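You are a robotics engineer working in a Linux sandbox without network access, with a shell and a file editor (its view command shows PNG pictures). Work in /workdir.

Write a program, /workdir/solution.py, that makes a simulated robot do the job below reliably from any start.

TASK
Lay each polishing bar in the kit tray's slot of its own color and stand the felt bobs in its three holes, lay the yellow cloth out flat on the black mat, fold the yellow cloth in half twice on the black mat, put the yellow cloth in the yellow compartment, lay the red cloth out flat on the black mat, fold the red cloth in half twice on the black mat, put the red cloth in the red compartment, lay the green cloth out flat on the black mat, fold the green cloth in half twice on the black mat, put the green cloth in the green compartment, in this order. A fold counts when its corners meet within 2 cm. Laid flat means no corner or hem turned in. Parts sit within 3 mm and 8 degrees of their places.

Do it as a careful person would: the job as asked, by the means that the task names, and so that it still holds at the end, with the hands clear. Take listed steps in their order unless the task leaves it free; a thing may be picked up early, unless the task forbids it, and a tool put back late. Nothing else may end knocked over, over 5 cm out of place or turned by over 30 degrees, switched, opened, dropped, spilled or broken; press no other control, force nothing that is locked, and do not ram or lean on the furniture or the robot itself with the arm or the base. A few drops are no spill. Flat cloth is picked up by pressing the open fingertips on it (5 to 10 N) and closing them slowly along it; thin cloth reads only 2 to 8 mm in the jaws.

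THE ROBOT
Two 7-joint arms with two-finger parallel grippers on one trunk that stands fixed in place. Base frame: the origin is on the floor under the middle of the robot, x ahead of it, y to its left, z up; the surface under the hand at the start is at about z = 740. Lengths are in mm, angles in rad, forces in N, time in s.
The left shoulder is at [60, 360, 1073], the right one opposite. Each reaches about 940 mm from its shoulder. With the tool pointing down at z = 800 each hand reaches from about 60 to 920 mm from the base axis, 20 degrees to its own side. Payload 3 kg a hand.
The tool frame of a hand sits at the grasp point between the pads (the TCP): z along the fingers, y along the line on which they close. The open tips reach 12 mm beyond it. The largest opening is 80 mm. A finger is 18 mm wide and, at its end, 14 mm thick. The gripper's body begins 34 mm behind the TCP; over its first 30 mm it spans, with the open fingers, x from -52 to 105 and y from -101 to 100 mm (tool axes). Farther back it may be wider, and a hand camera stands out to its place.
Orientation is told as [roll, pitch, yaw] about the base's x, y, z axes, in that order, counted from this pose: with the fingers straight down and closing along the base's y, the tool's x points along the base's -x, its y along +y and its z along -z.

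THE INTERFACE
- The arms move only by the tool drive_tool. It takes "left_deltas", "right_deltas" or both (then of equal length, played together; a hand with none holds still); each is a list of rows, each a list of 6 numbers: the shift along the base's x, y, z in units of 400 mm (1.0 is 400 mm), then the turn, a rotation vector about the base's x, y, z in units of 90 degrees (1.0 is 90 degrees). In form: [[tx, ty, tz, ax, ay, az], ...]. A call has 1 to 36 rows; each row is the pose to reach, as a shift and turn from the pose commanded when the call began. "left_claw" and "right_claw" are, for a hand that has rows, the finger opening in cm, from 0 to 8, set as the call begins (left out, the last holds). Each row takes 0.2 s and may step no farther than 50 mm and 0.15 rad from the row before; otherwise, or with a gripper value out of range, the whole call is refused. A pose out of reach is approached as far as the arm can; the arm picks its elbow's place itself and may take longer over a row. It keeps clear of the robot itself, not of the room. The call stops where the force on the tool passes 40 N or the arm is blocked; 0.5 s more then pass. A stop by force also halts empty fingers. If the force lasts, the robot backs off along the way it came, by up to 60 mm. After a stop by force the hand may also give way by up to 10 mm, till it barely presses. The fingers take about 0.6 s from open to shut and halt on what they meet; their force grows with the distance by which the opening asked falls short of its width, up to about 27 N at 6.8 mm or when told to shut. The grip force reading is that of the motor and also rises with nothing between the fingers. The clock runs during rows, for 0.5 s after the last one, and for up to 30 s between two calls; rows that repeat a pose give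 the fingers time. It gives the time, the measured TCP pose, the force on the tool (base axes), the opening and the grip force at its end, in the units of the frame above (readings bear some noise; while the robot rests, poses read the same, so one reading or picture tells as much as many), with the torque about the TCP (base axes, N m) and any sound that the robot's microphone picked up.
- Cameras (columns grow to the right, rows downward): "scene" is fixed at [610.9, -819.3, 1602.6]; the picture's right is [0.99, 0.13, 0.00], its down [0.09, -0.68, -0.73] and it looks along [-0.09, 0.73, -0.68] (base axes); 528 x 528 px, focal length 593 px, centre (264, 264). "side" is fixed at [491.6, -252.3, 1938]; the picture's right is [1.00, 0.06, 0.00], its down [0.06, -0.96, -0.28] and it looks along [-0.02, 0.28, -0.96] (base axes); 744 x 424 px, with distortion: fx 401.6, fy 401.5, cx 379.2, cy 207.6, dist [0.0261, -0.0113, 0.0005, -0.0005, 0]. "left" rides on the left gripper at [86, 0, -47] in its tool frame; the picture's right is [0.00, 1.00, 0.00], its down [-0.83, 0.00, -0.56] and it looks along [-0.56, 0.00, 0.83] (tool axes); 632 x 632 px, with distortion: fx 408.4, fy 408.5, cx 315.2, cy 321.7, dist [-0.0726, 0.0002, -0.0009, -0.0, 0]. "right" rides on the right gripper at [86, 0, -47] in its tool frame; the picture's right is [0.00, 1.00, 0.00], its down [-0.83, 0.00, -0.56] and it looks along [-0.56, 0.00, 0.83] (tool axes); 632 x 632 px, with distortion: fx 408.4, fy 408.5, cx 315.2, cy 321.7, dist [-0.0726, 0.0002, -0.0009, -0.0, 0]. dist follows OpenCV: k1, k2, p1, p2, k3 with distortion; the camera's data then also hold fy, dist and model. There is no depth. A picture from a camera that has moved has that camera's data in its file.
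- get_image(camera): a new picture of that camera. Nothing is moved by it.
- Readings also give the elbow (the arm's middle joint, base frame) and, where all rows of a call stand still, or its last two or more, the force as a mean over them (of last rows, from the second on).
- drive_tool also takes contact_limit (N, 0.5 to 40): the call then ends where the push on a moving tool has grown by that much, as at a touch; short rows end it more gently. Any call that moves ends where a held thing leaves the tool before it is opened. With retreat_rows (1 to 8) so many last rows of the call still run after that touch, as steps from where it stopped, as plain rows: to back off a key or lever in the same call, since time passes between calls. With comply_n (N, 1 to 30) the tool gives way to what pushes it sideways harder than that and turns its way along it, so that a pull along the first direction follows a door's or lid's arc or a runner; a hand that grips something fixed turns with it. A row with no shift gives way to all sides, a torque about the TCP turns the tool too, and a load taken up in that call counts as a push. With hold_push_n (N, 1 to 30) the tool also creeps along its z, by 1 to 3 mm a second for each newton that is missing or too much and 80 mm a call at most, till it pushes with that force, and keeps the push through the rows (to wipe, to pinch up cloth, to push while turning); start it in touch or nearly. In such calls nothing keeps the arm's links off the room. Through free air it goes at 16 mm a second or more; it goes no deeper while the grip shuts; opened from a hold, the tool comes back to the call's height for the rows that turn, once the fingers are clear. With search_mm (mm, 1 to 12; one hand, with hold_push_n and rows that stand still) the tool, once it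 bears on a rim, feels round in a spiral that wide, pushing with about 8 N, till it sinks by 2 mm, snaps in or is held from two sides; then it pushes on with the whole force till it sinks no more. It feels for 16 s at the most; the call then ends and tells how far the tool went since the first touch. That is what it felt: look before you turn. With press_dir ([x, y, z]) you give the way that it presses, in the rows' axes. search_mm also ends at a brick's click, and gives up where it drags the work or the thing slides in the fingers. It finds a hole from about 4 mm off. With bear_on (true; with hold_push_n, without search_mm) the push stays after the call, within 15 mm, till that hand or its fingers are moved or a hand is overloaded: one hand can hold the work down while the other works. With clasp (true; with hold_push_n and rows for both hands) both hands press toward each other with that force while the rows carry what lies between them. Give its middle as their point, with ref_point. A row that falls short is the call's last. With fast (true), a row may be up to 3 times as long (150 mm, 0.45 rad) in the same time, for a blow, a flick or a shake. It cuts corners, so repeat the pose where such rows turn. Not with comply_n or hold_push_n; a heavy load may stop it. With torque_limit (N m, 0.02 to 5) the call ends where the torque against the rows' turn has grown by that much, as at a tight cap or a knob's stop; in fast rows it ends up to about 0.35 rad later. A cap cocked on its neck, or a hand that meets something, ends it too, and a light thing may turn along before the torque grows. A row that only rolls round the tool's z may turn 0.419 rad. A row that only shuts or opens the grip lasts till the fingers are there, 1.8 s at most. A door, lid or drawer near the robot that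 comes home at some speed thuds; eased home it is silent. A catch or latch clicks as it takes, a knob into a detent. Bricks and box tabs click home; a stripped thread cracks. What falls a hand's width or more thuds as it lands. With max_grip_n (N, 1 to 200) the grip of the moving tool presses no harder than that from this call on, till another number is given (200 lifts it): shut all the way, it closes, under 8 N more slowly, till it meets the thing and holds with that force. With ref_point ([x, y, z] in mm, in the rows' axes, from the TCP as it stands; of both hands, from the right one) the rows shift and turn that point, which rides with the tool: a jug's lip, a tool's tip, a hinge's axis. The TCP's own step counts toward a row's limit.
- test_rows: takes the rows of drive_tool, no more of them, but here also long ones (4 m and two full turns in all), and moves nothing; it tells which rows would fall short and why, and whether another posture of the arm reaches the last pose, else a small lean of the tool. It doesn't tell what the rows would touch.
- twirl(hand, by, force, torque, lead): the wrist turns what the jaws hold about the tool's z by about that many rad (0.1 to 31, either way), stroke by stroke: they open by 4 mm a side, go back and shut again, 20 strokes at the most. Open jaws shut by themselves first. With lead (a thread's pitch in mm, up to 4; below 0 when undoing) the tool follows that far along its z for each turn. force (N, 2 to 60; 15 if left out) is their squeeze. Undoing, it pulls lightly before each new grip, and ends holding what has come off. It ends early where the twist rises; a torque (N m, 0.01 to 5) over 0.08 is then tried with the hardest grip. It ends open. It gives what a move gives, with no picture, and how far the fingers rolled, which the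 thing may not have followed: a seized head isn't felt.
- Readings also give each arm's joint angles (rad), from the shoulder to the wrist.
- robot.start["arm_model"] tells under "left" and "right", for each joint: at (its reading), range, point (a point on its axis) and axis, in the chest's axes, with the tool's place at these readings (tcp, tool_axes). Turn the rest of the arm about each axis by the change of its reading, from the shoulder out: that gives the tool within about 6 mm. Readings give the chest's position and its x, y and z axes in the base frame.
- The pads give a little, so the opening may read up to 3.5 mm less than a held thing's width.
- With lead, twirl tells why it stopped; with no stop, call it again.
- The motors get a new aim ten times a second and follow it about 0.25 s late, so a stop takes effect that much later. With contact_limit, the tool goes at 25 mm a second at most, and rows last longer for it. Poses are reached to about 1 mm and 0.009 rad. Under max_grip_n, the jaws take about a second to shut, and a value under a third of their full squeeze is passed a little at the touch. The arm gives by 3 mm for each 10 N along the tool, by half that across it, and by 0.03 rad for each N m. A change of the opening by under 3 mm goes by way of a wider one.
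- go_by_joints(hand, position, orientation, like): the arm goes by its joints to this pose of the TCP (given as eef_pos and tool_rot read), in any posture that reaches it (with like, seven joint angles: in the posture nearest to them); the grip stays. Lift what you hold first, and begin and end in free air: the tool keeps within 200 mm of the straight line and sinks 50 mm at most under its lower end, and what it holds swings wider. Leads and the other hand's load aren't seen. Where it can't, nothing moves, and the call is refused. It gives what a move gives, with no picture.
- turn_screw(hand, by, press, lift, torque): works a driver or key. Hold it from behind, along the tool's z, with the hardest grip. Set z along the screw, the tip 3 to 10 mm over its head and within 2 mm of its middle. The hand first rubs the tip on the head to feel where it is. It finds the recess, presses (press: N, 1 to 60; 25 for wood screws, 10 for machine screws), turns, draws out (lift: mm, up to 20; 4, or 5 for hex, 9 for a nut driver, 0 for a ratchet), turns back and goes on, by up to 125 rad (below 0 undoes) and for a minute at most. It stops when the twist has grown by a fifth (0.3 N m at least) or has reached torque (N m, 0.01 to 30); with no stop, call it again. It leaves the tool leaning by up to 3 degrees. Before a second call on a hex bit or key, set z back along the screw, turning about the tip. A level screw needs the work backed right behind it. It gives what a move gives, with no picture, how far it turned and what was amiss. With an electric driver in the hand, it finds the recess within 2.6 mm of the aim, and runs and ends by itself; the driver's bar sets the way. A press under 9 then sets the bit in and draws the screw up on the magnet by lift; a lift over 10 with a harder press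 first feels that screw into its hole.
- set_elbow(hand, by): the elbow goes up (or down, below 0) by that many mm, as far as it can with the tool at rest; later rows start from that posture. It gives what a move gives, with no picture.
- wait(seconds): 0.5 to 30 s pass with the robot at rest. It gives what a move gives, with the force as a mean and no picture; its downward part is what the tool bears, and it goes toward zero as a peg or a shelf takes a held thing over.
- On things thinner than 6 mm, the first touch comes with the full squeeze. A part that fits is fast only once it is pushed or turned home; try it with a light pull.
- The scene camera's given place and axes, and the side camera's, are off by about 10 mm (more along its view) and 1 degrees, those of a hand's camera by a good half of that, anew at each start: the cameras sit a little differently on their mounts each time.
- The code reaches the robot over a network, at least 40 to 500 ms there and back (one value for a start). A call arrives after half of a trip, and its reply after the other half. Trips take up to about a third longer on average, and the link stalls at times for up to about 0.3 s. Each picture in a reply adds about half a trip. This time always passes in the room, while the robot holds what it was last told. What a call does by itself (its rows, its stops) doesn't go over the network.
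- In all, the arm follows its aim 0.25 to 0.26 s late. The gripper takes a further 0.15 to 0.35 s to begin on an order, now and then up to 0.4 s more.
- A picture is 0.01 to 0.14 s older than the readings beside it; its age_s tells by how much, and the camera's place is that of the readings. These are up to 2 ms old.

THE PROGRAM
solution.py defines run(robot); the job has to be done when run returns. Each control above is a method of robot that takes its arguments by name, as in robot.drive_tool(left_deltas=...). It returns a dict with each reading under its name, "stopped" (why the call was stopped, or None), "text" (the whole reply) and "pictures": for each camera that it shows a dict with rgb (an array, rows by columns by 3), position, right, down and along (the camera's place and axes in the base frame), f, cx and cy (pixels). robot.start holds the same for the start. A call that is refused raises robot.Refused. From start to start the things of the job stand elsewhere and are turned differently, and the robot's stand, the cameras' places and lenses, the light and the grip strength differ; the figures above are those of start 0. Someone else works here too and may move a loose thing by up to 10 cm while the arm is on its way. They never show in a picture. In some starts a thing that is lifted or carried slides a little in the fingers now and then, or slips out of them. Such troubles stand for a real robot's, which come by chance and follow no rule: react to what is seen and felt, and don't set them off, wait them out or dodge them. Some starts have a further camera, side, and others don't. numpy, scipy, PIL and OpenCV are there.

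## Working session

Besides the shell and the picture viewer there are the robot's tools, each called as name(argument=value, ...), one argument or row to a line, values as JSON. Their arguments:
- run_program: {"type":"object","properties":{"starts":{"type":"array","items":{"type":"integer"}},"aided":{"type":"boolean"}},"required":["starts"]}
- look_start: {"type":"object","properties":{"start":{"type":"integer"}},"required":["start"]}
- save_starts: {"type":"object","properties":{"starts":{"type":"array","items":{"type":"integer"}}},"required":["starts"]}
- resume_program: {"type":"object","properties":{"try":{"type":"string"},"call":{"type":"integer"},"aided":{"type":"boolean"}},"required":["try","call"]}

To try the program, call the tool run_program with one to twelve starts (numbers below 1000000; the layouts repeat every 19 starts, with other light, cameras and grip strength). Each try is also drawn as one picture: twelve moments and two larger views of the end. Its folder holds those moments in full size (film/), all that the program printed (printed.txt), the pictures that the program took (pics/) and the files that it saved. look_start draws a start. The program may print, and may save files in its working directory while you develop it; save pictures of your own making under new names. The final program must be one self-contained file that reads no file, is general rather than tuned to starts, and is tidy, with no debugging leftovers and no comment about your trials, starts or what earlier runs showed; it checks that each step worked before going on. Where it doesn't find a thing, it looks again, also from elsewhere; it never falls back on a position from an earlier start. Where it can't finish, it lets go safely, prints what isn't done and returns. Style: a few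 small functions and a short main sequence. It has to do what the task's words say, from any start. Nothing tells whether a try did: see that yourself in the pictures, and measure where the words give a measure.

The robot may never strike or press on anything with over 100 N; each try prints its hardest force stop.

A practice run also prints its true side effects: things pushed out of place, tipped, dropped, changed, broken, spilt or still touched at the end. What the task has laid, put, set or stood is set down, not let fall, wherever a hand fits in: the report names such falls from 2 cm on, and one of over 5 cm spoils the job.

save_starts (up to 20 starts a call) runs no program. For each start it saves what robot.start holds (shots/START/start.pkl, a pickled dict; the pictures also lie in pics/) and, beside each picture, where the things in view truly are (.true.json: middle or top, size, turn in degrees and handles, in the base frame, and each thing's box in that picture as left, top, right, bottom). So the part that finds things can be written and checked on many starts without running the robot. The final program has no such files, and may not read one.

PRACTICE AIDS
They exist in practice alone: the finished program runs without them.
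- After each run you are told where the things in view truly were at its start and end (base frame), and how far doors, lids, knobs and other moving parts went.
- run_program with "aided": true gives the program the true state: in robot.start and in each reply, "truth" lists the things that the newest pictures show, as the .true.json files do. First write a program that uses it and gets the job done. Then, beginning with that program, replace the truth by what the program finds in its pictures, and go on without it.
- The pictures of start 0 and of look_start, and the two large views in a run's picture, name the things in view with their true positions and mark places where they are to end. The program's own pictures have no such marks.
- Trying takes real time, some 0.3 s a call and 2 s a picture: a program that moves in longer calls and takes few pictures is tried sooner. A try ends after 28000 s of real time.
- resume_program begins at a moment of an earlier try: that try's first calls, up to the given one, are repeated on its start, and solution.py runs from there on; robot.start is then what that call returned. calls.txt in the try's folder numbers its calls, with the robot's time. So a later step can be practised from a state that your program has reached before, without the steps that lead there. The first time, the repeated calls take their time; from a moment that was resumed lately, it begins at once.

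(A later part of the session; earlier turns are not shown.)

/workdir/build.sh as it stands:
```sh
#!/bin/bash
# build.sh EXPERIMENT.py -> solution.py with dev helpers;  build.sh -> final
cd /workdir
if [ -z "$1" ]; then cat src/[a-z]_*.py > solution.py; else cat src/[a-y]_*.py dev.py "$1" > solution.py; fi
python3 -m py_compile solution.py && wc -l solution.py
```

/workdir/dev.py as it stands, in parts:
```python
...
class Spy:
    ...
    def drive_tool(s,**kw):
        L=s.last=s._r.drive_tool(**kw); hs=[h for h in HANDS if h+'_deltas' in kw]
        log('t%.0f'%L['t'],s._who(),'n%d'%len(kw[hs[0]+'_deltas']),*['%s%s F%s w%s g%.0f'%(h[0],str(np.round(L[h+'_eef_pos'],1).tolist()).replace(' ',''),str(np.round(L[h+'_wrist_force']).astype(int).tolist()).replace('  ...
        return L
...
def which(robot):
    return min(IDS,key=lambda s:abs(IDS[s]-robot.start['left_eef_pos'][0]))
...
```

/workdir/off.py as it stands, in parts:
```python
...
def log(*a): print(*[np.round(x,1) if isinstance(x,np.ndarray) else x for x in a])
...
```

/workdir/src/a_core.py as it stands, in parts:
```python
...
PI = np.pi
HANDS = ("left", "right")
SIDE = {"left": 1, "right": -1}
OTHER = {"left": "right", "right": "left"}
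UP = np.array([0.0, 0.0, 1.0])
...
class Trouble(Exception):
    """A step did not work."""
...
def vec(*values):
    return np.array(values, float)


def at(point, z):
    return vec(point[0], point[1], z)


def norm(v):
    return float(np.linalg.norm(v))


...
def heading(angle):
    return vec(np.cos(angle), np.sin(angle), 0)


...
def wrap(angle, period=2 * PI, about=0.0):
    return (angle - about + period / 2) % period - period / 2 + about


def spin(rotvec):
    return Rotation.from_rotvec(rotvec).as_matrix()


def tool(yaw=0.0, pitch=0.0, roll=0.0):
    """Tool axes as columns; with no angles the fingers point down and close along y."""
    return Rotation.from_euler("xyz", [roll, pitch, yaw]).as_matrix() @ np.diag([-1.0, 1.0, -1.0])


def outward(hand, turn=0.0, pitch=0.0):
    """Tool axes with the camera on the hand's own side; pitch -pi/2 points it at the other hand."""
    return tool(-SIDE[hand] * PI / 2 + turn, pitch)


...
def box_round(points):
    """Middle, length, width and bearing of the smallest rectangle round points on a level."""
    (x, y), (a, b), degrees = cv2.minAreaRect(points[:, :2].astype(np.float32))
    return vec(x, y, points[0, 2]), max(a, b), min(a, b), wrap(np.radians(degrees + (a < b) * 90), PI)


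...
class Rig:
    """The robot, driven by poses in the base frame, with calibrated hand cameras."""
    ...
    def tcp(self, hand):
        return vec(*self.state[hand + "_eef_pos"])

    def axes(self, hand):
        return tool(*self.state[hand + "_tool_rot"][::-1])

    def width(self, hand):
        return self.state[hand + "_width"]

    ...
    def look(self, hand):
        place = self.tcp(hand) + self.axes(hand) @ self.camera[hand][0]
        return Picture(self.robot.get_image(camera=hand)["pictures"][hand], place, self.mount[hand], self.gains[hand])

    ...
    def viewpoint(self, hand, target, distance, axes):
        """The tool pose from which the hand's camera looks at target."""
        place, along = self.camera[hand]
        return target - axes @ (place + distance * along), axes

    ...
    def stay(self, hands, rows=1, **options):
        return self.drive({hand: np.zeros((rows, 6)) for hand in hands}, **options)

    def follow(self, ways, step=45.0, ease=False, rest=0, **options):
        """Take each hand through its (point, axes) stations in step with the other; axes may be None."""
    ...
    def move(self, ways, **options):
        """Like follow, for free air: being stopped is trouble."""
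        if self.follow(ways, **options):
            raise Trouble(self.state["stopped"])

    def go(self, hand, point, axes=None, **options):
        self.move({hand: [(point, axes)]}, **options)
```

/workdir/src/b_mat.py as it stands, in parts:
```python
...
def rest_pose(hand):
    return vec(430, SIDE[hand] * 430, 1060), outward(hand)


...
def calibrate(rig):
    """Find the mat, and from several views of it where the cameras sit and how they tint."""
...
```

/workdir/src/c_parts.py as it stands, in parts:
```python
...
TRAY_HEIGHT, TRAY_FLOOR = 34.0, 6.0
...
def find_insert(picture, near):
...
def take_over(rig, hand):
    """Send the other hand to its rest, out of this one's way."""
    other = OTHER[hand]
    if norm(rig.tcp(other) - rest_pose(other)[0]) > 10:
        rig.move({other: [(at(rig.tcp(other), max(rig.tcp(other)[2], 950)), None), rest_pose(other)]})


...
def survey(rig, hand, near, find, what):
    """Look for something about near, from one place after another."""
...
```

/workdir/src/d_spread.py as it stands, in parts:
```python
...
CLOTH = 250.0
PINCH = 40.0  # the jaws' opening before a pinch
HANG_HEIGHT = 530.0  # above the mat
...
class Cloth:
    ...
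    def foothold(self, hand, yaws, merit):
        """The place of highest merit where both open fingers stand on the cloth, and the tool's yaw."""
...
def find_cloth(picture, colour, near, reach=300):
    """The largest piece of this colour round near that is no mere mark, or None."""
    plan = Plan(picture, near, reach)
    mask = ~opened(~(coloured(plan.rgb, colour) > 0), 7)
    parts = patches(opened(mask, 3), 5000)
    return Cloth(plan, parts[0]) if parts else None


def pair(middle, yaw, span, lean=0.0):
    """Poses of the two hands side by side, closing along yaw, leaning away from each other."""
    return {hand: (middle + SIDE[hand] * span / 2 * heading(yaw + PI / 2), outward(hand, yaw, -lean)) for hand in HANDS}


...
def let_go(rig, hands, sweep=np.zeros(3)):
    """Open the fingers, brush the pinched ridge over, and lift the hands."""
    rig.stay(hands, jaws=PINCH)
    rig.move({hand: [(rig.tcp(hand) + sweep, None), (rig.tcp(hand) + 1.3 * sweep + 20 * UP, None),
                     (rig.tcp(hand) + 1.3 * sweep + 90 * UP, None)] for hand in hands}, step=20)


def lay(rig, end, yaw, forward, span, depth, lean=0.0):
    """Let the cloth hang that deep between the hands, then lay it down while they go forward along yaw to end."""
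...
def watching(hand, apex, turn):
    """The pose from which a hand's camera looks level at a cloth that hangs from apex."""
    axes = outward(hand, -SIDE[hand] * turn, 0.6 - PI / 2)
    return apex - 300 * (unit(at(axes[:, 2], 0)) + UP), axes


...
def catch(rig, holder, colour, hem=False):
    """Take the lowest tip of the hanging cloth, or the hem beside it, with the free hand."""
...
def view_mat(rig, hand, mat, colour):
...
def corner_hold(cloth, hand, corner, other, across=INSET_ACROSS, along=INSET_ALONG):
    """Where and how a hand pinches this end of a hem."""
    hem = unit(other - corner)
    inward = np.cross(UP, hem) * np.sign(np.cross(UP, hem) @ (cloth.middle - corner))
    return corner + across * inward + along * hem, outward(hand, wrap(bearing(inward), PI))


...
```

View /workdir/tmp/m.png

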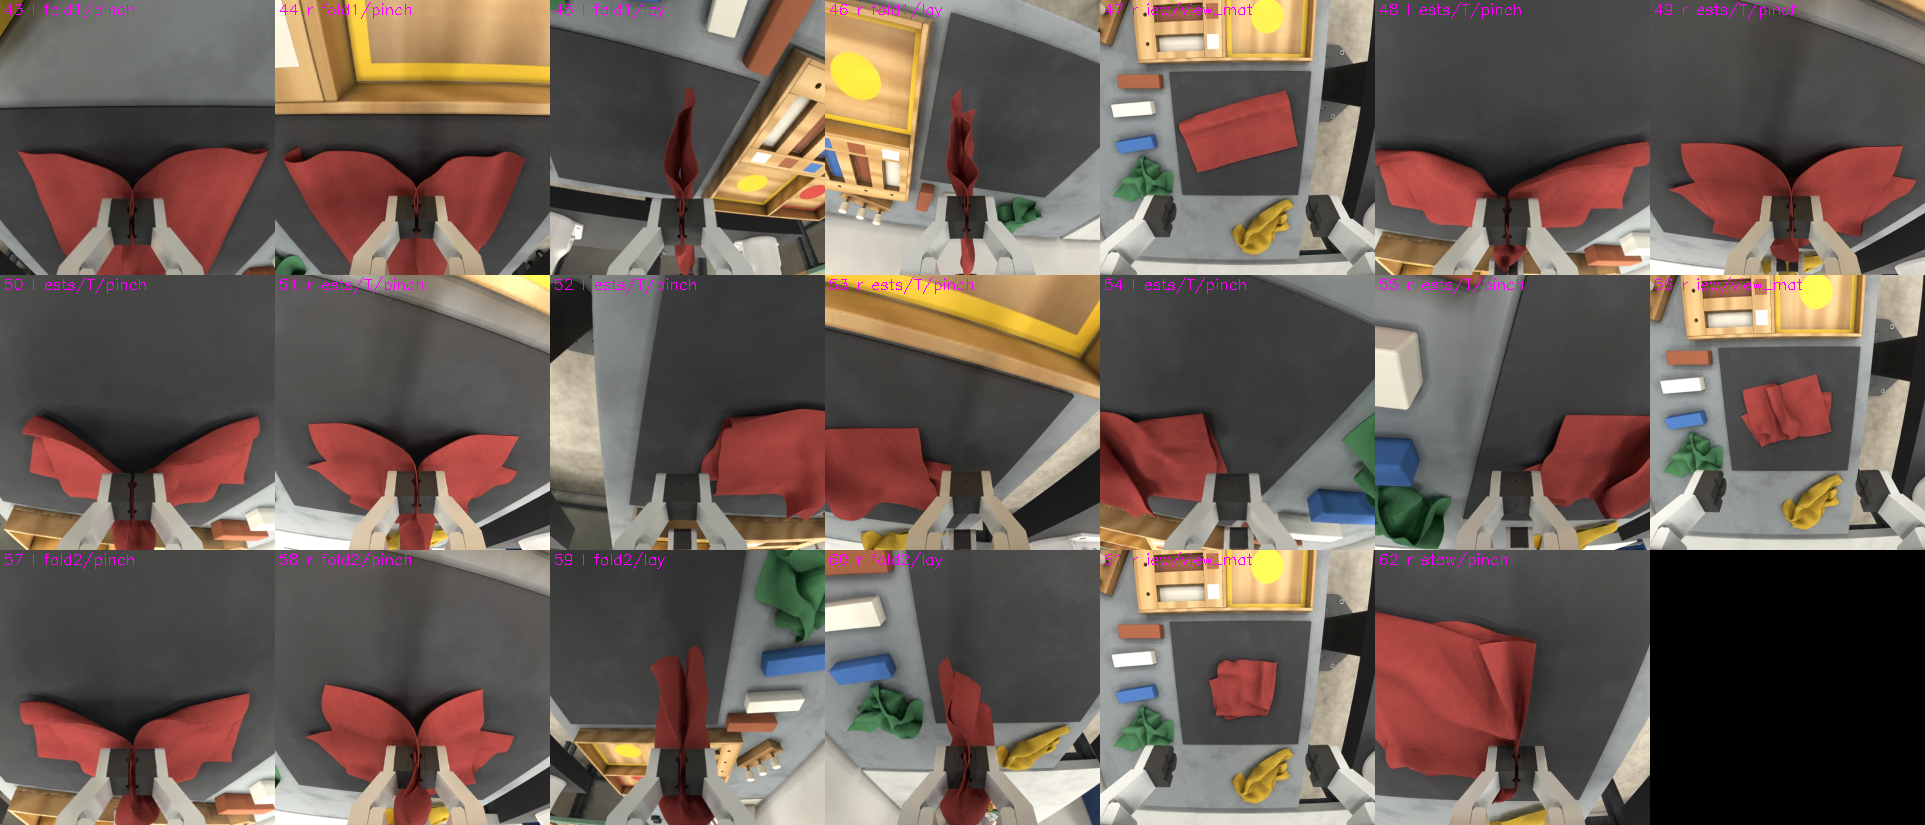

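```bash
cd /workdir && cp src/d_spread.py old/d_spread_013.py && python3 - <<'E'
s=open('dev.py').read()
s=s.replace("""L[h+'_width'],L[h+'_grip_force']) for h in hs],(L['stopped'] or '')[:100]""","""L[h+'_width'],L[h+'_grip_force'])+(' T%s'%str(np.round(100*np.array(L[h+'_ft_torque'])@tool(*L[h+'_tool_rot'][::-1])).astype(int).tolist()[:2]).replace(' ','') if 'hold_push_n' in kw else '') for h in hs],(L['stopped'] or '')[:100]""")
open('dev.py','w').write(s)
E
cat > exp/e6.py <<'E'
V={}
def touch(rig,holds,surface,opening):
    rig.move({h:[(at(rig.tcp(h),max(rig.tcp(h)[2],surface+70)),None),(at(p,surface+70),a),(at(p,surface+24),a)] for h,(p,a) in holds.items()},jaws=opening,rest=1)
    rig.follow({h:[(at(p,surface+17),a)] for h,(p,a) in holds.items()},step=5,rest=1)
    rig.follow({h:[(at(p,surface+13.5+8*np.hypot(*a[:2,2])),a)] for h,(p,a) in holds.items()},step=1.5)
def close(rig,hands,opening,style,force=6):
    rig.stay(hands,3,hold_push_n=force)
    if style==1:
        for k in (.75,.5,.25): rig.stay(hands,jaws=opening*k,hold_push_n=force)
    if style==2:
        rig.stay(hands,jaws=0,hold_push_n=force,max_grip_n=4); rig.stay(hands,jaws=0,max_grip_n=200)
    elif rig.stay(hands,jaws=0,hold_push_n=force): rig.stay(hands,jaws=0)
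def pinch(rig,holds,surface,opening=PINCH,force=6,tag='',lift=35):
    left=dict(holds)
    for k in range(3):
        touch(rig,left,surface,opening+6*k); style=(V['style']+k)%3
        close(rig,left,opening+6*k,style,force)
        log('PINCH',tag,'style',style,'try',k,'open',opening+6*k,[(h[0],rig.width(h)) for h in left])
        left={h:v for h,v in left.items() if rig.width(h)<1.1}
        if not left: break
        rig.follow({h:[(rig.tcp(h)+12*UP,None)] for h in left},step=15)
    rig.follow({h:[(rig.tcp(h)+lift*UP,None)] for h in holds},step=15)
    for h in holds: rig.look(h)
    return all(rig.width(h)>1.0 for h in holds)
def lay2(rig,end,yaw,forward,span,depth,axes=None,lean=0):
    ahead=forward*heading(yaw)
    def st(back,up):
        P=pair(end-back*ahead+up*UP,yaw,span,lean)
        return P if axes is None else {h:(P[h][0],axes[h]) for h in P}
    S=[st(depth+20,depth+70),st(depth,depth),st(25,50),st(-5,29),st(0,18)]
    rig.move({h:[(at(rig.tcp(h),max(rig.tcp(h)[2],end[2]+.8*depth)),None),S[0][h]] for h in HANDS},step=35,ease=True,rest=2)
    rig.move({h:[s[h] for s in S[1:]] for h in HANDS},step=20,ease=True)
    return ahead
def unpinch(rig,hands,surface,opening,drag):
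    rig.follow({h:[(at(rig.tcp(h),surface+14),None)] for h in hands},step=2)
    rig.stay(hands,3,hold_push_n=5); rig.stay(hands,jaws=opening,hold_push_n=5)
    for h in hands: rig.look(h)
    if norm(drag)>1: rig.follow({h:[(rig.tcp(h)+drag,None)] for h in hands},step=6,hold_push_n=4)
    rig.follow({h:[(rig.tcp(h)+10*UP,None),(rig.tcp(h)+80*UP,None)] for h in hands},step=25)
def top_view(rig,mat,colour,hand='right'):
    take_over(rig,hand); return view_mat(rig,hand,mat,colour)
def drop(rig,mat):
    held=[h for h in HANDS if rig.width(h)<15]
    if held:
        rig.follow({h:[(at(mat,rig.tcp(h)[2])+vec(0,SIDE[h]*110,0),outward(h)),(mat+vec(0,SIDE[h]*110,60),None)] if h in held else [rest_pose(h)] for h in HANDS}); let_go(rig,held)
def mirrored(rig,holder,apex,length):
    m=vec(1,SIDE[holder],1); f=OTHER[holder]; slack=np.clip(.7*length,150,200)
    rig.move({f:[(apex+m*vec(0,-90,-220),outward(f,0,-.8)),(apex+m*vec(0,-20,-110),outward(f))],
              holder:[(apex+m*vec(0,slack-120,-80),None),(apex+m*vec(0,slack-20,-150),outward(holder,0,-.7))]},ease=True)
    rig.stay([holder],jaws=70)
    rig.move({f:[(apex,outward(f))],holder:[watching(holder,apex,.45)]},ease=True)
def open_up(rig,mat,colour,cloth):
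    point,yaw=cloth.foothold("left",np.linspace(-1.2,.9,8),lambda p:np.linalg.norm(p-cloth.middle,axis=1))
    take_over(rig,"left")
    if not pinch(rig,{"left":(point,tool(yaw))},mat[2]-(3 if max(abs((point-mat)[:2]))>150 else 0),tag='heap'): raise Trouble("missed the cloth")
    apex=mat+vec(-10,-30,HANG_HEIGHT)
    rig.move({"left":[(at(point,mat[2]+340),None),(apex,outward("left"))],"right":[watching("right",apex,.45)]},ease=True)
    holder='left'
    for k in range(5):
        length=catch(rig,holder,colour); log('LEN',k,length)
        if length>280 and k or k==4: break
        mirrored(rig,holder,apex,length); holder=OTHER[holder]
    span=length+15; log('SPAN',span)
    middle=mat+vec(100,span/2-125,330)
    rig.move({h:[p] for h,p in pair(middle,0,span).items()},ease=True)
    let_go(rig,["left"],20*lay(rig,at(middle,mat[2])-vec(200,0,0),0,-1,span,190))
    cloth,held=view_mat(rig,"left",mat,colour),at(rig.tcp("right"),mat[2]+2)
    corner=max(cloth.edge,key=lambda p:p[0]-.5*abs(norm(p-held)-235)); log('NEXT',norm(corner-held))
    if not pinch(rig,{"left":corner_hold(cloth,"left",corner,held,35,20)},mat[2],tag='apex'): raise Trouble("missed the corner")
    unpinch(rig,HANDS,mat[2],44,20*lay2(rig,mat+vec(75,0,0),0,1,218,215))
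def ends(cloth,fw):
    return [max(cloth.edge,key=lambda p:fw*p[0]+s*p[1]) for s in(1,-1)]
def relay(rig,mat,cloth,fw,kind):
    l,r=ends(cloth,fw); C={'left':(l,r),'right':(r,l)}; width=norm(l-r); log('RELAY',kind,fw,width)
    if kind==2:
        H={}
        for h in HANDS:
            p,a=corner_hold(cloth,h,*C[h],27,24); H[h]=p,spin(-fw*SIDE[h]*.6*UP)@a
        if not pinch(rig,H,mat[2],36,tag='diag'): raise Trouble('missed')
        ax={h:outward(h,-fw*SIDE[h]*.6) for h in HANDS}
        unpinch(rig,HANDS,mat[2],38,10*lay2(rig,mat+vec(fw*83,0,0),0,fw,width-48-8,205,ax))
        return
    op,across=((40,34),(26,24),None,(40,30))[kind]
    if not pinch(rig,{h:corner_hold(cloth,h,*C[h],across,14) for h in HANDS},mat[2],op,tag='hem'): raise Trouble('missed')
    ahead=lay2(rig,mat+vec(fw*(125-across-op/2),0,0),0,fw,width-28,250-across-op/2)
    if kind==3:
        rig.follow({h:[(rig.tcp(h)+25*ahead+4*UP,None)] for h in HANDS},step=5,jaws=44)
        rig.follow({h:[(rig.tcp(h)+80*UP,None)] for h in HANDS},step=25)
    else: unpinch(rig,HANDS,mat[2],op+4,op/2*ahead)
def dragback(rig,mat,cloth,fw,far):
    l,r=ends(cloth,fw); C={'left':(l,r),'right':(r,l)}
    touch(rig,{h:corner_hold(cloth,h,*C[h],22,18) for h in HANDS},mat[2],4)
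    rig.stay(HANDS,3,hold_push_n=4)
    rig.follow({h:[(rig.tcp(h)+vec(fw*far,0,0),None)] for h in HANDS},step=8,hold_push_n=4)
    rig.follow({h:[(rig.tcp(h)+10*UP,None),(rig.tcp(h)+80*UP,None)] for h in HANDS},step=25)
def frame(cloth,about):
    mid,L,W,yaw=box_round(cloth.edge); yaw=wrap(yaw,PI/2,about); u,v=heading(yaw),heading(yaw+PI/2)
    a,b=(cloth.edge-mid)@u,(cloth.edge-mid)@v
    side=lambda a,b,s:np.median(a[(s*a>0)&(np.abs(b)<.6*np.abs(b).max())])
    a0,a1,b0,b1=side(a,b,-1),side(a,b,1),side(b,a,-1),side(b,a,1)
    return mid+u*(a0+a1)/2+v*(b0+b1)/2,yaw,a1-a0,b1-b0
def fold1(rig,mat,cloth,lead,delta):
    mid,yaw,L,W=frame(cloth,0); u=heading(yaw); log('FRAME',mid,yaw,L,W)
    if L<238: mid=mid+u*lead*(245-L)/2
    if not pinch(rig,pair(mid+u*delta/2,yaw,W-28),mat[2],30,tag='fold1'): raise Trouble('missed fold1')
    y=-1.45
    let_go(rig,HANDS,22*lay(rig,mat-42*heading(y),y,-1,W-28,110,.15))
def fold2(rig,mat,cloth,lean):
    mid,yaw,L,W=frame(cloth,0); u,v=heading(yaw),heading(yaw+PI/2); log('FRAME',mid,yaw,L,W)
    b=(cloth.edge-mid)@v; near=np.abs((cloth.edge-mid)@u)<28; hi,lo=np.median(b[near&(b>0)]),np.median(b[near&(b<0)])
    hi-=11-12*np.sin(lean); lo+=4+9-12*np.sin(lean)
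    pinch(rig,pair(mid+v*(hi+lo)/2,yaw,hi-lo,lean),mat[2],36,tag='fold2')
    let_go(rig,HANDS,22*lay(rig,mat-vec(42,0,0),0,-1,hi-lo,108,lean))
def stow(rig,mat,cloth,kind,goal):
    mid,yaw,L,W=frame(cloth,0); u,v=heading(yaw),heading(yaw+PI/2); log('FRAME',mid,yaw,L,W); R=['right']
    take_over(rig,'right'); edge=mid-u*L/2
    if kind==3:
        pinch(rig,{'right':(edge+u*40,outward('right',yaw))},mat[2]+3,50,10,tag='stow',lift=20); hang=L-65
    else:
        op,roll=((45,.07),(30,.09),(45,.2))[kind]
        ax=spin(-roll*v)@outward('right',yaw)
        p=edge+u*(op/2-4-12*np.sin(roll))
        touch(rig,{'right':(p,ax)},mat[2]-.5+(op/2+6)*np.sin(roll),op)
        rig.stay(R,3,hold_push_n=5); rig.look('right')
        if kind<2:
            for k in(2/3,1/3,0):
                rig.follow({'right':[(rig.tcp('right')+u*op/6,None)]},step=op/11,jaws=op*k,hold_push_n=5)
        else:
            for k in(2/3,1/3,0): rig.stay(R,2,jaws=op*k,hold_push_n=5)
        rig.stay(R,jaws=0)
        log('SCOOP',kind,rig.width('right')); rig.look('right'); hang=L-op
        rig.follow({'right':[(rig.tcp('right')+20*UP,None)]},step=15); rig.look('right')
    rig.move({'right':[(rig.tcp('right')+u*50+70*UP,outward('right',yaw)),(mat+vec(40,0,220),outward('right'))],'left':[watching('left',mat+vec(40,0,470),.9)]},step=25,ease=True); rig.look('left'); rig.look('right')
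    end=goal+vec(L/2-hang-3,0,0)
    rig.move({'left':[rest_pose('left')],'right':[(end+vec(hang-5,0,hang+80),None)]},step=30,ease=True,rest=2)
    rig.move({'right':[(end+vec(hang-5,0,hang+8),None),(end+vec(25,0,50),None),(end+vec(0,0,26),None)]},step=15,ease=True)
    rig.look('right')
    rig.stay(R,jaws=36); rig.look('right'); rig.go('right',rig.tcp('right')+90*UP,step=20)
    rig.go('right',*rig.viewpoint('right',goal,300,outward('right',0,.3)),jaws=80,rest=1); rig.look('right')
def run(robot):
    robot=Spy(robot); rig=Rig(robot); w=which(robot); log('layout',w); colour='yellow'
    V['style']=w%3
    try:
        mat,yaw=calibrate(rig); log('mat',mat,np.degrees(yaw)); mat[2]+=.8
        near=mat+vec(113,-252,TRAY_HEIGHT-3); ins=survey(rig,'right',near,lambda p:find_insert(p,near),'insert')
        goal=at(ins.middle-166*heading(ins.yaw),mat[2]+3)
        near=at(mat+vec(90,200,0),mat[2]+10)
        cloth=survey(rig,'left',near,lambda p:find_cloth(p,colour,near),'cloth')
        for k in range(2):
            try: open_up(rig,mat,colour,cloth)
            except Trouble as e: log('TROUBLE',e); drop(rig,mat)
            cloth=top_view(rig,mat,colour)
            if cloth.area>.68*CLOTH**2: break
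        else: return
        lead=1
        for j in range(3 if k==0 else 1):
            try: relay(rig,mat,cloth,-lead,(w+j)%4)
            except Trouble as e: log('TROUBLE',e); drop(rig,mat)
            lead=-lead; cloth=top_view(rig,mat,colour)
        if cloth.area<.91*CLOTH**2:
            dragback(rig,mat,cloth,-lead,45); cloth=top_view(rig,mat,colour)
        fold1(rig,mat,cloth,lead,(8,14)[w//2%2]); cloth=top_view(rig,mat,colour)
        fold2(rig,mat,cloth,(.15,.25)[w%2]); cloth=top_view(rig,mat,colour)
        stow(rig,mat,cloth,(w+w//4)%4,goal)
    except Exception: log(traceback.format_exc())
E
./build.sh exp/e6.py && cat > tmp/c1.py <<'E'
from off import *
# sanity: directions
for h in HANDS:
  for fw in(1,-1):
    a=outward(h,-fw*SIDE[h]*.6); print(h,fw,'camera dir',a[:,0].round(2))
a=spin(-.2*heading(PI/2))@outward('right',0); print('scoop y axis',a[:,1].round(2),'z',a[:,2].round(2))
print(pair(vec(0,0,0),0,100,.2)['right'][1].round(2))
E
./py tmp/c1.py
```

```text
907 solution.py
left 1 camera dir [0.56 0.83 0.  ]
left -1 camera dir [-0.56  0.83  0.  ]
right 1 camera dir [ 0.56 -0.83  0.  ]
right -1 camera dir [-0.56 -0.83  0.  ]
scoop y axis [-0.98  0.   -0.2 ] z [ 0.2  -0.   -0.98]
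[[-0.   -1.    0.  ]
 [-0.98  0.    0.2 ]
 [-0.2   0.   -0.98]]
```

```bash
cd /workdir && sed -i 's/(45,.2))\[kind\]/(45,.15))[kind]/' exp/e6.py && ./build.sh exp/e6.py
```

```text
907 solution.py
```

run_program(
  starts=[0,1,2,3,4,5,6,7,8,9,10,11],
  aided=true,
)

```text
start 0: the program ran to its end; ended at 397 s after 249 calls; force stops 7, the hardest at 40 N; side effects: pk yellow is still touched; picture: runs/014_start0/film.png
truly, at the start (base frame, mm): felt bob middle [728.0, -94.0, 772.0], turned -62.0 degrees; felt bob middle [747.0, -129.0, 772.0], turned -62.0 degrees; felt bob middle [766.0, -165.0, 772.0], turned -62.0 degrees; white polishing bar middle [732.0, 62.0, 752.0], turned -96.0 degrees; brown polishing bar middle [690.0, 1.0, 752.0], turned -97.0 degrees; blue polishing bar middle [714.0, 140.0, 752.0], turned -94.0 degrees; yellow cloth middle [430.0, 384.0, 755.0]; black mat top [480.0, 130.0, 743.0], turned -90.0 degrees; yellow compartment top [427.0, -122.0, 746.0], turned -90.0 degrees; red cloth middle [602.0, 380.0, 753.0]; red compartment top [427.0, -288.0, 746.0], turned -90.0 degrees; green cloth middle [716.0, 236.0, 755.0]; green compartment top [593.0, -288.0, 746.0], turned -90.0 degrees; cream impeller middle [385.0, -550.0, 746.0], turned -76.0 degrees; hose tail middle [560.0, -545.0, 776.0], turned -90.0 degrees; cream impeller middle [467.0, -550.0, 746.0], turned -68.0 degrees
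truly, at the end (base frame, mm): felt bob middle [728.0, -94.0, 772.0], turned -62.0 degrees; felt bob middle [747.0, -129.0, 772.0], turned -62.0 degrees; felt bob middle [766.0, -165.0, 772.0], turned -62.0 degrees; white polishing bar middle [732.0, 62.0, 752.0], turned -96.0 degrees; brown polishing bar middle [690.0, 1.0, 752.0], turned -97.0 degrees; blue polishing bar middle [714.0, 140.0, 752.0], turned -94.0 degrees; yellow cloth middle [525.0, 150.0, 793.0]; black mat top [480.0, 130.0, 743.0], turned -90.0 degrees; yellow compartment top [427.0, -122.0, 746.0], turned -90.0 degrees; red cloth middle [602.0, 380.0, 753.0]; red compartment top [427.0, -288.0, 746.0], turned -90.0 degrees; green cloth middle [716.0, 236.0, 755.0]; green compartment top [593.0, -288.0, 746.0], turned -90.0 degrees; polishing kit tray middle [510.0, -205.0, 757.0], turned -90.0 degrees; narrow drilled block middle [747.0, -129.0, 751.0], turned -62.0 degrees

start 1: the program ran to its end; ended at 487 s after 270 calls; force stops 8, the hardest at 40 N; side effects: pk yellow is still touched; picture: runs/014_start1/film.png
truly, at the start (base frame, mm): felt bob middle [761.0, -102.0, 772.0], turned -120.0 degrees; felt bob middle [741.0, -137.0, 772.0], turned -120.0 degrees; felt bob middle [721.0, -172.0, 772.0], turned -120.0 degrees; white polishing bar middle [714.0, 56.0, 752.0], turned -87.0 degrees; brown polishing bar middle [690.0, -2.0, 752.0], turned -92.0 degrees; blue polishing bar middle [722.0, 137.0, 752.0], turned -81.0 degrees; yellow cloth middle [430.0, 384.0, 755.0]; black mat top [480.0, 130.0, 743.0], turned -90.0 degrees; yellow compartment top [427.0, -122.0, 746.0], turned -90.0 degrees; red cloth middle [602.0, 380.0, 753.0]; red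 compartment top [427.0, -288.0, 746.0], turned -90.0 degrees; green cloth middle [716.0, 236.0, 755.0]; green compartment top [593.0, -288.0, 746.0], turned -90.0 degrees; narrow drilled block middle [741.0, -137.0, 751.0], turned -120.0 degrees; polishing kit tray middle [510.0, -205.0, 757.0], turned -90.0 degrees; red poppet middle [560.0, -489.0, 765.0], turned -90.0 degrees
truly, at the end (base frame, mm): felt bob middle [761.0, -102.0, 772.0], turned -120.0 degrees; felt bob middle [741.0, -137.0, 772.0], turned -120.0 degrees; felt bob middle [721.0, -172.0, 772.0], turned -120.0 degrees; white polishing bar middle [714.0, 56.0, 752.0], turned -87.0 degrees; brown polishing bar middle [690.0, -2.0, 752.0], turned -92.0 degrees; blue polishing bar middle [722.0, 137.0, 752.0], turned -81.0 degrees; yellow cloth middle [514.0, 146.0, 779.0]; black mat top [480.0, 130.0, 743.0], turned -90.0 degrees; yellow compartment top [427.0, -122.0, 746.0], turned -90.0 degrees; red cloth middle [602.0, 380.0, 753.0]; red compartment top [427.0, -288.0, 746.0], turned -90.0 degrees; green cloth middle [716.0, 236.0, 755.0]; green compartment top [593.0, -288.0, 746.0], turned -90.0 degrees; polishing kit tray middle [510.0, -205.0, 757.0], turned -90.0 degrees; narrow drilled block middle [741.0, -137.0, 751.0], turned -120.0 degrees

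start 2: the program ran to its end; ended at 315 s after 214 calls; force stops 16, the hardest at 40 N; side effects: pk yellow is still touched; picture: runs/014_start2/film.png
truly, at the start (base frame, mm): felt bob middle [797.0, 0.0, 772.0], turned -66.0 degrees; felt bob middle [813.0, -37.0, 772.0], turned -66.0 degrees; felt bob middle [830.0, -73.0, 772.0], turned -66.0 degrees; white polishing bar middle [690.0, 58.0, 752.0], turned -87.0 degrees; brown polishing bar middle [701.0, 0.0, 752.0], turned -83.0 degrees; blue polishing bar middle [736.0, 131.0, 752.0], turned -77.0 degrees; yellow cloth middle [430.0, 384.0, 755.0]; black mat top [480.0, 130.0, 743.0], turned -90.0 degrees; yellow compartment top [427.0, -122.0, 746.0], turned -90.0 degrees; red cloth middle [602.0, 380.0, 753.0]; red compartment top [427.0, -288.0, 746.0], turned -90.0 degrees; green cloth middle [716.0, 236.0, 755.0]; green compartment top [593.0, -288.0, 746.0], turned -90.0 degrees; cream impeller middle [385.0, -550.0, 746.0], turned -76.0 degrees; hose tail middle [560.0, -545.0, 776.0], turned -90.0 degrees; cream impeller middle [467.0, -550.0, 746.0], turned -68.0 degrees
truly, at the end (base frame, mm): felt bob middle [797.0, 0.0, 772.0], turned -66.0 degrees; felt bob middle [813.0, -37.0, 772.0], turned -66.0 degrees; felt bob middle [830.0, -73.0, 772.0], turned -66.0 degrees; white polishing bar middle [690.0, 58.0, 752.0], turned -87.0 degrees; brown polishing bar middle [701.0, 0.0, 752.0], turned -83.0 degrees; blue polishing bar middle [736.0, 131.0, 752.0], turned -77.0 degrees; yellow cloth middle [481.0, 120.0, 751.0]; black mat top [480.0, 130.0, 743.0], turned -90.0 degrees; yellow compartment top [427.0, -122.0, 746.0], turned -90.0 degrees; red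 cloth middle [602.0, 380.0, 753.0]; red compartment top [427.0, -288.0, 746.0], turned -90.0 degrees; green cloth middle [716.0, 236.0, 755.0]; green compartment top [593.0, -288.0, 746.0], turned -90.0 degrees; polishing kit tray middle [510.0, -205.0, 757.0], turned -90.0 degrees; narrow drilled block middle [813.0, -37.0, 751.0], turned -66.0 degrees

start 3: the program ran to its end; ended at 418 s after 250 calls; force stops 14, the hardest at 40 N; side effects: pk yellow is still touched; picture: runs/014_start3/film.png
truly, at the start (base frame, mm): felt bob middle [727.0, -130.0, 772.0], turned -59.0 degrees; felt bob middle [748.0, -164.0, 772.0], turned -59.0 degrees; felt bob middle [768.0, -198.0, 772.0], turned -59.0 degrees; white polishing bar middle [680.0, 59.0, 752.0], turned -82.0 degrees; brown polishing bar middle [712.0, 5.0, 752.0], turned -87.0 degrees; blue polishing bar middle [692.0, 132.0, 752.0], turned -108.0 degrees; yellow cloth middle [430.0, 384.0, 755.0]; black mat top [480.0, 130.0, 743.0], turned -90.0 degrees; yellow compartment top [427.0, -122.0, 746.0], turned -90.0 degrees; red cloth middle [602.0, 380.0, 753.0]; red compartment top [427.0, -288.0, 746.0], turned -90.0 degrees; green cloth middle [716.0, 236.0, 755.0]; green compartment top [593.0, -288.0, 746.0], turned -90.0 degrees; polishing kit tray middle [510.0, -205.0, 757.0], turned -90.0 degrees; narrow drilled block middle [748.0, -164.0, 751.0], turned -59.0 degrees; red poppet middle [560.0, -489.0, 765.0], turned -90.0 degrees
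truly, at the end (base frame, mm): felt bob middle [727.0, -130.0, 772.0], turned -59.0 degrees; felt bob middle [748.0, -164.0, 772.0], turned -59.0 degrees; felt bob middle [768.0, -198.0, 772.0], turned -59.0 degrees; white polishing bar middle [680.0, 59.0, 752.0], turned -82.0 degrees; brown polishing bar middle [712.0, 5.0, 752.0], turned -87.0 degrees; blue polishing bar middle [692.0, 132.0, 752.0], turned -108.0 degrees; yellow cloth middle [515.0, 119.0, 799.0]; black mat top [480.0, 130.0, 743.0], turned -90.0 degrees; yellow compartment top [427.0, -122.0, 746.0], turned -90.0 degrees; red cloth middle [602.0, 380.0, 753.0]; red compartment top [427.0, -288.0, 746.0], turned -90.0 degrees; green cloth middle [716.0, 236.0, 755.0]; green compartment top [593.0, -288.0, 746.0], turned -90.0 degrees; polishing kit tray middle [510.0, -205.0, 757.0], turned -90.0 degrees; narrow drilled block middle [748.0, -164.0, 751.0], turned -59.0 degrees

start 4: the program ran to its end; ended at 158 s after 104 calls; force stops 2, the hardest at 40 N; side effects: none; picture: runs/014_start4/film.png
truly, at the start (base frame, mm): felt bob middle [762.0, -127.0, 772.0], turned -100.0 degrees; felt bob middle [755.0, -167.0, 772.0], turned -100.0 degrees; felt bob middle [748.0, -206.0, 772.0], turned -100.0 degrees; white polishing bar middle [693.0, 59.0, 752.0], turned -78.0 degrees; brown polishing bar middle [731.0, -1.0, 752.0], turned -95.0 degrees; blue polishing bar middle [741.0, 123.0, 752.0], turned -82.0 degrees; yellow cloth middle [430.0, 384.0, 755.0]; black mat top [480.0, 130.0, 743.0], turned -90.0 degrees; yellow compartment top [427.0, -122.0, 746.0], turned -90.0 degrees; red cloth middle [602.0, 380.0, 753.0]; red compartment top [427.0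, -288.0, 746.0], turned -90.0 degrees; green cloth middle [716.0, 236.0, 755.0]; green compartment top [593.0, -288.0, 746.0], turned -90.0 degrees; polishing kit tray middle [510.0, -205.0, 757.0], turned -90.0 degrees; narrow drilled block middle [755.0, -167.0, 751.0], turned -100.0 degrees
truly, at the end (base frame, mm): felt bob middle [762.0, -127.0, 772.0], turned -100.0 degrees; felt bob middle [755.0, -167.0, 772.0], turned -100.0 degrees; felt bob middle [748.0, -206.0, 772.0], turned -100.0 degrees; white polishing bar middle [693.0, 59.0, 752.0], turned -78.0 degrees; brown polishing bar middle [731.0, -1.0, 752.0], turned -95.0 degrees; blue polishing bar middle [741.0, 123.0, 752.0], turned -82.0 degrees; yellow cloth middle [504.0, 262.0, 765.0]; black mat top [480.0, 130.0, 743.0], turned -90.0 degrees; yellow compartment top [427.0, -122.0, 746.0], turned -90.0 degrees; red cloth middle [602.0, 380.0, 753.0]; red compartment top [427.0, -288.0, 746.0], turned -90.0 degrees; green cloth middle [716.0, 236.0, 755.0]; green compartment top [593.0, -288.0, 746.0], turned -90.0 degrees; polishing kit tray middle [510.0, -205.0, 757.0], turned -90.0 degrees

start 5: the program ran to its end; ended at 417 s after 258 calls; force stops 5, the hardest at 40 N; side effects: pk yellow is still touched; picture: runs/014_start5/film.png
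truly, at the start (base frame, mm): felt bob middle [762.0, -82.0, 772.0], turned -62.0 degrees; felt bob middle [781.0, -117.0, 772.0], turned -62.0 degrees; felt bob middle [800.0, -152.0, 772.0], turned -62.0 degrees; white polishing bar middle [717.0, 60.0, 752.0], turned -82.0 degrees; brown polishing bar middle [701.0, 3.0, 752.0], turned -83.0 degrees; blue polishing bar middle [699.0, 124.0, 752.0], turned -73.0 degrees; yellow cloth middle [429.0, 384.0, 755.0]; black mat top [480.0, 130.0, 743.0], turned -90.0 degrees; yellow compartment top [427.0, -122.0, 746.0], turned -90.0 degrees; red cloth middle [602.0, 380.0, 753.0]; red compartment top [427.0, -288.0, 746.0], turned -90.0 degrees; green cloth middle [716.0, 237.0, 755.0]; green compartment top [593.0, -288.0, 746.0], turned -90.0 degrees; polishing kit tray middle [510.0, -205.0, 757.0], turned -90.0 degrees; narrow drilled block middle [781.0, -117.0, 751.0], turned -62.0 degrees; brass taper plug middle [416.0, 784.0, 769.0], turned -56.0 degrees
truly, at the end (base frame, mm): felt bob middle [762.0, -82.0, 772.0], turned -62.0 degrees; felt bob middle [781.0, -117.0, 772.0], turned -62.0 degrees; felt bob middle [800.0, -152.0, 772.0], turned -62.0 degrees; white polishing bar middle [717.0, 60.0, 752.0], turned -82.0 degrees; brown polishing bar middle [701.0, 3.0, 752.0], turned -83.0 degrees; blue polishing bar middle [699.0, 124.0, 752.0], turned -73.0 degrees; yellow cloth middle [513.0, 144.0, 774.0]; black mat top [480.0, 130.0, 743.0], turned -90.0 degrees; yellow compartment top [427.0, -122.0, 746.0], turned -90.0 degrees; red cloth middle [602.0, 380.0, 753.0]; red compartment top [427.0, -288.0, 746.0], turned -90.0 degrees; green cloth middle [716.0, 237.0, 755.0]; green compartment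 top [593.0, -288.0, 746.0], turned -90.0 degrees; polishing kit tray middle [510.0, -205.0, 757.0], turned -90.0 degrees; narrow drilled block middle [781.0, -117.0, 751.0], turned -62.0 degrees

start 6: the program ran to its end; ended at 440 s after 248 calls; force stops 13, the hardest at 40 N; side effects: pk yellow is still touched; picture: runs/014_start6/film.png
truly, at the start (base frame, mm): felt bob middle [798.0, -35.0, 772.0], turned -102.0 degrees; felt bob middle [790.0, -74.0, 772.0], turned -102.0 degrees; felt bob middle [782.0, -113.0, 772.0], turned -102.0 degrees; white polishing bar middle [684.0, 70.0, 752.0], turned -95.0 degrees; brown polishing bar middle [678.0, 6.0, 752.0], turned -93.0 degrees; blue polishing bar middle [697.0, 130.0, 752.0], turned -88.0 degrees; yellow cloth middle [429.0, 384.0, 755.0]; black mat top [480.0, 130.0, 743.0], turned -90.0 degrees; yellow compartment top [427.0, -122.0, 746.0], turned -90.0 degrees; red cloth middle [602.0, 380.0, 753.0]; red compartment top [427.0, -288.0, 746.0], turned -90.0 degrees; green cloth middle [716.0, 237.0, 755.0]; green compartment top [593.0, -288.0, 746.0], turned -90.0 degrees; polishing kit tray middle [510.0, -205.0, 757.0], turned -90.0 degrees; narrow drilled block middle [790.0, -74.0, 751.0], turned -102.0 degrees
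truly, at the end (base frame, mm): felt bob middle [798.0, -35.0, 772.0], turned -102.0 degrees; felt bob middle [790.0, -74.0, 772.0], turned -102.0 degrees; felt bob middle [782.0, -113.0, 772.0], turned -102.0 degrees; white polishing bar middle [684.0, 70.0, 752.0], turned -95.0 degrees; brown polishing bar middle [678.0, 6.0, 752.0], turned -93.0 degrees; blue polishing bar middle [697.0, 130.0, 752.0], turned -88.0 degrees; yellow cloth middle [504.0, 136.0, 779.0]; black mat top [480.0, 130.0, 743.0], turned -90.0 degrees; yellow compartment top [427.0, -122.0, 746.0], turned -90.0 degrees; red cloth middle [602.0, 380.0, 753.0]; red compartment top [427.0, -288.0, 746.0], turned -90.0 degrees; green cloth middle [716.0, 237.0, 755.0]; green compartment top [593.0, -288.0, 746.0], turned -90.0 degrees; polishing kit tray middle [510.0, -205.0, 757.0], turned -90.0 degrees; narrow drilled block middle [790.0, -74.0, 751.0], turned -102.0 degrees

start 7: the program ran to its end; ended at 500 s after 280 calls; force stops 20, the hardest at 40 N; side effects: pk yellow is still touched; picture: runs/014_start7/film.png
truly, at the start (base frame, mm): felt bob middle [746.0, -133.0, 772.0], turned -85.0 degrees; felt bob middle [749.0, -173.0, 772.0], turned -85.0 degrees; felt bob middle [753.0, -212.0, 772.0], turned -85.0 degrees; white polishing bar middle [707.0, 57.0, 752.0], turned -77.0 degrees; brown polishing bar middle [690.0, -2.0, 752.0], turned -92.0 degrees; blue polishing bar middle [738.0, 131.0, 752.0], turned -76.0 degrees; yellow cloth middle [430.0, 384.0, 755.0]; black mat top [480.0, 130.0, 743.0], turned -90.0 degrees; yellow compartment top [427.0, -122.0, 746.0], turned -90.0 degrees; red cloth middle [602.0, 380.0, 753.0]; red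 compartment top [427.0, -288.0, 746.0], turned -90.0 degrees; green cloth middle [716.0, 236.0, 755.0]; green compartment top [593.0, -288.0, 746.0], turned -90.0 degrees; narrow drilled block middle [749.0, -173.0, 751.0], turned -85.0 degrees; polishing kit tray middle [510.0, -205.0, 757.0], turned -90.0 degrees
truly, at the end (base frame, mm): felt bob middle [746.0, -133.0, 772.0], turned -85.0 degrees; felt bob middle [749.0, -173.0, 772.0], turned -85.0 degrees; felt bob middle [753.0, -212.0, 772.0], turned -85.0 degrees; white polishing bar middle [707.0, 57.0, 752.0], turned -77.0 degrees; brown polishing bar middle [690.0, -2.0, 752.0], turned -92.0 degrees; blue polishing bar middle [738.0, 131.0, 752.0], turned -76.0 degrees; yellow cloth middle [528.0, 150.0, 783.0]; black mat top [480.0, 130.0, 743.0], turned -90.0 degrees; yellow compartment top [427.0, -122.0, 746.0], turned -90.0 degrees; red cloth middle [602.0, 380.0, 753.0]; red compartment top [427.0, -288.0, 746.0], turned -90.0 degrees; green cloth middle [716.0, 236.0, 755.0]; green compartment top [593.0, -288.0, 746.0], turned -90.0 degrees; polishing kit tray middle [510.0, -205.0, 757.0], turned -90.0 degrees; narrow drilled block middle [749.0, -173.0, 751.0], turned -85.0 degrees

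start 8: the program ran to its end; ended at 460 s after 254 calls; force stops 17, the hardest at 40 N; side effects: pk yellow is still touched; picture: runs/014_start8/film.png
truly, at the start (base frame, mm): felt bob middle [761.0, -61.0, 772.0], turned -96.0 degrees; felt bob middle [757.0, -101.0, 772.0], turned -96.0 degrees; felt bob middle [753.0, -141.0, 772.0], turned -96.0 degrees; white polishing bar middle [721.0, 51.0, 752.0], turned -81.0 degrees; brown polishing bar middle [690.0, -2.0, 752.0], turned -92.0 degrees; blue polishing bar middle [709.0, 144.0, 752.0], turned -91.0 degrees; yellow cloth middle [430.0, 384.0, 755.0]; black mat top [480.0, 130.0, 743.0], turned -90.0 degrees; yellow compartment top [427.0, -122.0, 746.0], turned -90.0 degrees; red cloth middle [602.0, 380.0, 753.0]; red compartment top [427.0, -288.0, 746.0], turned -90.0 degrees; green cloth middle [716.0, 236.0, 755.0]; green compartment top [593.0, -288.0, 746.0], turned -90.0 degrees; polishing kit tray middle [510.0, -205.0, 757.0], turned -90.0 degrees; narrow drilled block middle [757.0, -101.0, 751.0], turned -96.0 degrees
truly, at the end (base frame, mm): felt bob middle [761.0, -61.0, 772.0], turned -96.0 degrees; felt bob middle [757.0, -101.0, 772.0], turned -96.0 degrees; felt bob middle [753.0, -141.0, 772.0], turned -96.0 degrees; white polishing bar middle [721.0, 51.0, 752.0], turned -81.0 degrees; brown polishing bar middle [690.0, -2.0, 752.0], turned -92.0 degrees; blue polishing bar middle [709.0, 144.0, 752.0], turned -91.0 degrees; yellow cloth middle [470.0, 129.0, 753.0]; black mat top [480.0, 130.0, 743.0], turned -90.0 degrees; yellow compartment top [427.0, -122.0, 746.0], turned -90.0 degrees; red cloth middle [602.0, 380.0, 753.0]; red compartment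 top [427.0, -288.0, 746.0], turned -90.0 degrees; green cloth middle [716.0, 236.0, 755.0]; green compartment top [593.0, -288.0, 746.0], turned -90.0 degrees; polishing kit tray middle [510.0, -205.0, 757.0], turned -90.0 degrees; narrow drilled block middle [757.0, -101.0, 751.0], turned -96.0 degrees

start 9: the program ran to its end; ended at 361 s after 202 calls; force stops 9, the hardest at 40 N; side effects: pk yellow is still touched; picture: runs/014_start9/film.png
truly, at the start (base frame, mm): felt bob middle [776.0, -63.0, 772.0], turned -120.0 degrees; felt bob middle [756.0, -98.0, 772.0], turned -120.0 degrees; felt bob middle [736.0, -133.0, 772.0], turned -120.0 degrees; white polishing bar middle [691.0, 50.0, 752.0], turned -83.0 degrees; brown polishing bar middle [690.0, -2.0, 752.0], turned -92.0 degrees; blue polishing bar middle [738.0, 111.0, 752.0], turned -79.0 degrees; yellow cloth middle [430.0, 384.0, 755.0]; black mat top [480.0, 130.0, 743.0], turned -90.0 degrees; yellow compartment top [427.0, -122.0, 746.0], turned -90.0 degrees; red cloth middle [602.0, 380.0, 753.0]; red compartment top [427.0, -288.0, 746.0], turned -90.0 degrees; green cloth middle [716.0, 236.0, 755.0]; green compartment top [593.0, -288.0, 746.0], turned -90.0 degrees; polishing kit tray middle [510.0, -205.0, 757.0], turned -90.0 degrees; narrow drilled block middle [756.0, -98.0, 751.0], turned -120.0 degrees
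truly, at the end (base frame, mm): felt bob middle [776.0, -63.0, 772.0], turned -120.0 degrees; felt bob middle [756.0, -98.0, 772.0], turned -120.0 degrees; felt bob middle [736.0, -133.0, 772.0], turned -120.0 degrees; white polishing bar middle [691.0, 50.0, 752.0], turned -83.0 degrees; brown polishing bar middle [690.0, -2.0, 752.0], turned -92.0 degrees; blue polishing bar middle [738.0, 111.0, 752.0], turned -79.0 degrees; yellow cloth middle [497.0, 131.0, 754.0]; black mat top [480.0, 130.0, 743.0], turned -90.0 degrees; yellow compartment top [427.0, -122.0, 746.0], turned -90.0 degrees; red cloth middle [602.0, 380.0, 753.0]; red compartment top [427.0, -288.0, 746.0], turned -90.0 degrees; green cloth middle [716.0, 236.0, 755.0]; green compartment top [593.0, -288.0, 746.0], turned -90.0 degrees; polishing kit tray middle [510.0, -205.0, 757.0], turned -90.0 degrees; narrow drilled block middle [756.0, -98.0, 751.0], turned -120.0 degrees

start 10: the program ran to its end; ended at 435 s after 273 calls; force stops 20, the hardest at 40 N; side effects: pk yellow is still touched; picture: runs/014_start10/film.png
truly, at the start (base frame, mm): felt bob middle [737.0, -75.0, 772.0], turned -103.0 degrees; felt bob middle [729.0, -114.0, 772.0], turned -103.0 degrees; felt bob middle [720.0, -153.0, 772.0], turned -103.0 degrees; white polishing bar middle [720.0, 54.0, 752.0], turned -89.0 degrees; brown polishing bar middle [700.0, 5.0, 752.0], turned -93.0 degrees; blue polishing bar middle [698.0, 123.0, 752.0], turned -72.0 degrees; yellow cloth middle [429.0, 384.0, 755.0]; black mat top [480.0, 130.0, 743.0], turned -90.0 degrees; yellow compartment top [427.0, -122.0, 746.0], turned -90.0 degrees; red cloth middle [602.0, 380.0, 753.0];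 red compartment top [427.0, -288.0, 746.0], turned -90.0 degrees; green cloth middle [716.0, 237.0, 755.0]; green compartment top [593.0, -288.0, 746.0], turned -90.0 degrees; polishing kit tray middle [510.0, -205.0, 757.0], turned -90.0 degrees; narrow drilled block middle [729.0, -114.0, 751.0], turned -103.0 degrees
truly, at the end (base frame, mm): felt bob middle [737.0, -75.0, 772.0], turned -103.0 degrees; felt bob middle [729.0, -114.0, 772.0], turned -103.0 degrees; felt bob middle [720.0, -153.0, 772.0], turned -103.0 degrees; white polishing bar middle [720.0, 54.0, 752.0], turned -89.0 degrees; brown polishing bar middle [700.0, 5.0, 752.0], turned -93.0 degrees; blue polishing bar middle [698.0, 123.0, 752.0], turned -72.0 degrees; yellow cloth middle [514.0, 144.0, 789.0]; black mat top [480.0, 130.0, 743.0], turned -90.0 degrees; yellow compartment top [427.0, -122.0, 746.0], turned -90.0 degrees; red cloth middle [602.0, 380.0, 753.0]; red compartment top [427.0, -288.0, 746.0], turned -90.0 degrees; green cloth middle [716.0, 237.0, 755.0]; green compartment top [593.0, -288.0, 746.0], turned -90.0 degrees; polishing kit tray middle [510.0, -205.0, 757.0], turned -90.0 degrees; narrow drilled block middle [729.0, -114.0, 751.0], turned -103.0 degrees

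start 11: the program ran to its end; ended at 305 s after 198 calls; force stops 9, the hardest at 40 N; side effects: pk yellow is still touched; picture: runs/014_start11/film.png
truly, at the start (base frame, mm): felt bob middle [727.0, -145.0, 772.0], turned -94.0 degrees; felt bob middle [724.0, -184.0, 772.0], turned -94.0 degrees; felt bob middle [721.0, -224.0, 772.0], turned -94.0 degrees; white polishing bar middle [723.0, 64.0, 752.0], turned -84.0 degrees; brown polishing bar middle [712.0, 13.0, 752.0], turned -88.0 degrees; blue polishing bar middle [713.0, 138.0, 752.0], turned -93.0 degrees; yellow cloth middle [429.0, 384.0, 755.0]; black mat top [480.0, 130.0, 743.0], turned -90.0 degrees; yellow compartment top [427.0, -122.0, 746.0], turned -90.0 degrees; red cloth middle [602.0, 380.0, 753.0]; red compartment top [427.0, -288.0, 746.0], turned -90.0 degrees; green cloth middle [716.0, 237.0, 755.0]; green compartment top [593.0, -288.0, 746.0], turned -90.0 degrees; polishing kit tray middle [510.0, -205.0, 757.0], turned -90.0 degrees; narrow drilled block middle [724.0, -184.0, 751.0], turned -94.0 degrees
truly, at the end (base frame, mm): felt bob middle [727.0, -145.0, 772.0], turned -94.0 degrees; felt bob middle [724.0, -184.0, 772.0], turned -94.0 degrees; felt bob middle [721.0, -224.0, 772.0], turned -94.0 degrees; white polishing bar middle [723.0, 64.0, 752.0], turned -84.0 degrees; brown polishing bar middle [712.0, 13.0, 752.0], turned -88.0 degrees; blue polishing bar middle [713.0, 138.0, 752.0], turned -93.0 degrees; yellow cloth middle [505.0, 124.0, 753.0]; black mat top [480.0, 130.0, 743.0], turned -90.0 degrees; red cloth middle [602.0, 380.0, 753.0]; red compartment top [427.0, -288.0, 746.0], turned -90.0 degrees; green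 cloth middle [716.0, 237.0, 755.0]; green compartment top [593.0, -288.0, 746.0], turned -90.0 degrees; polishing kit tray middle [510.0, -205.0, 757.0], turned -90.0 degrees; narrow drilled block middle [724.0, -184.0, 751.0], turned -94.0 degrees
```

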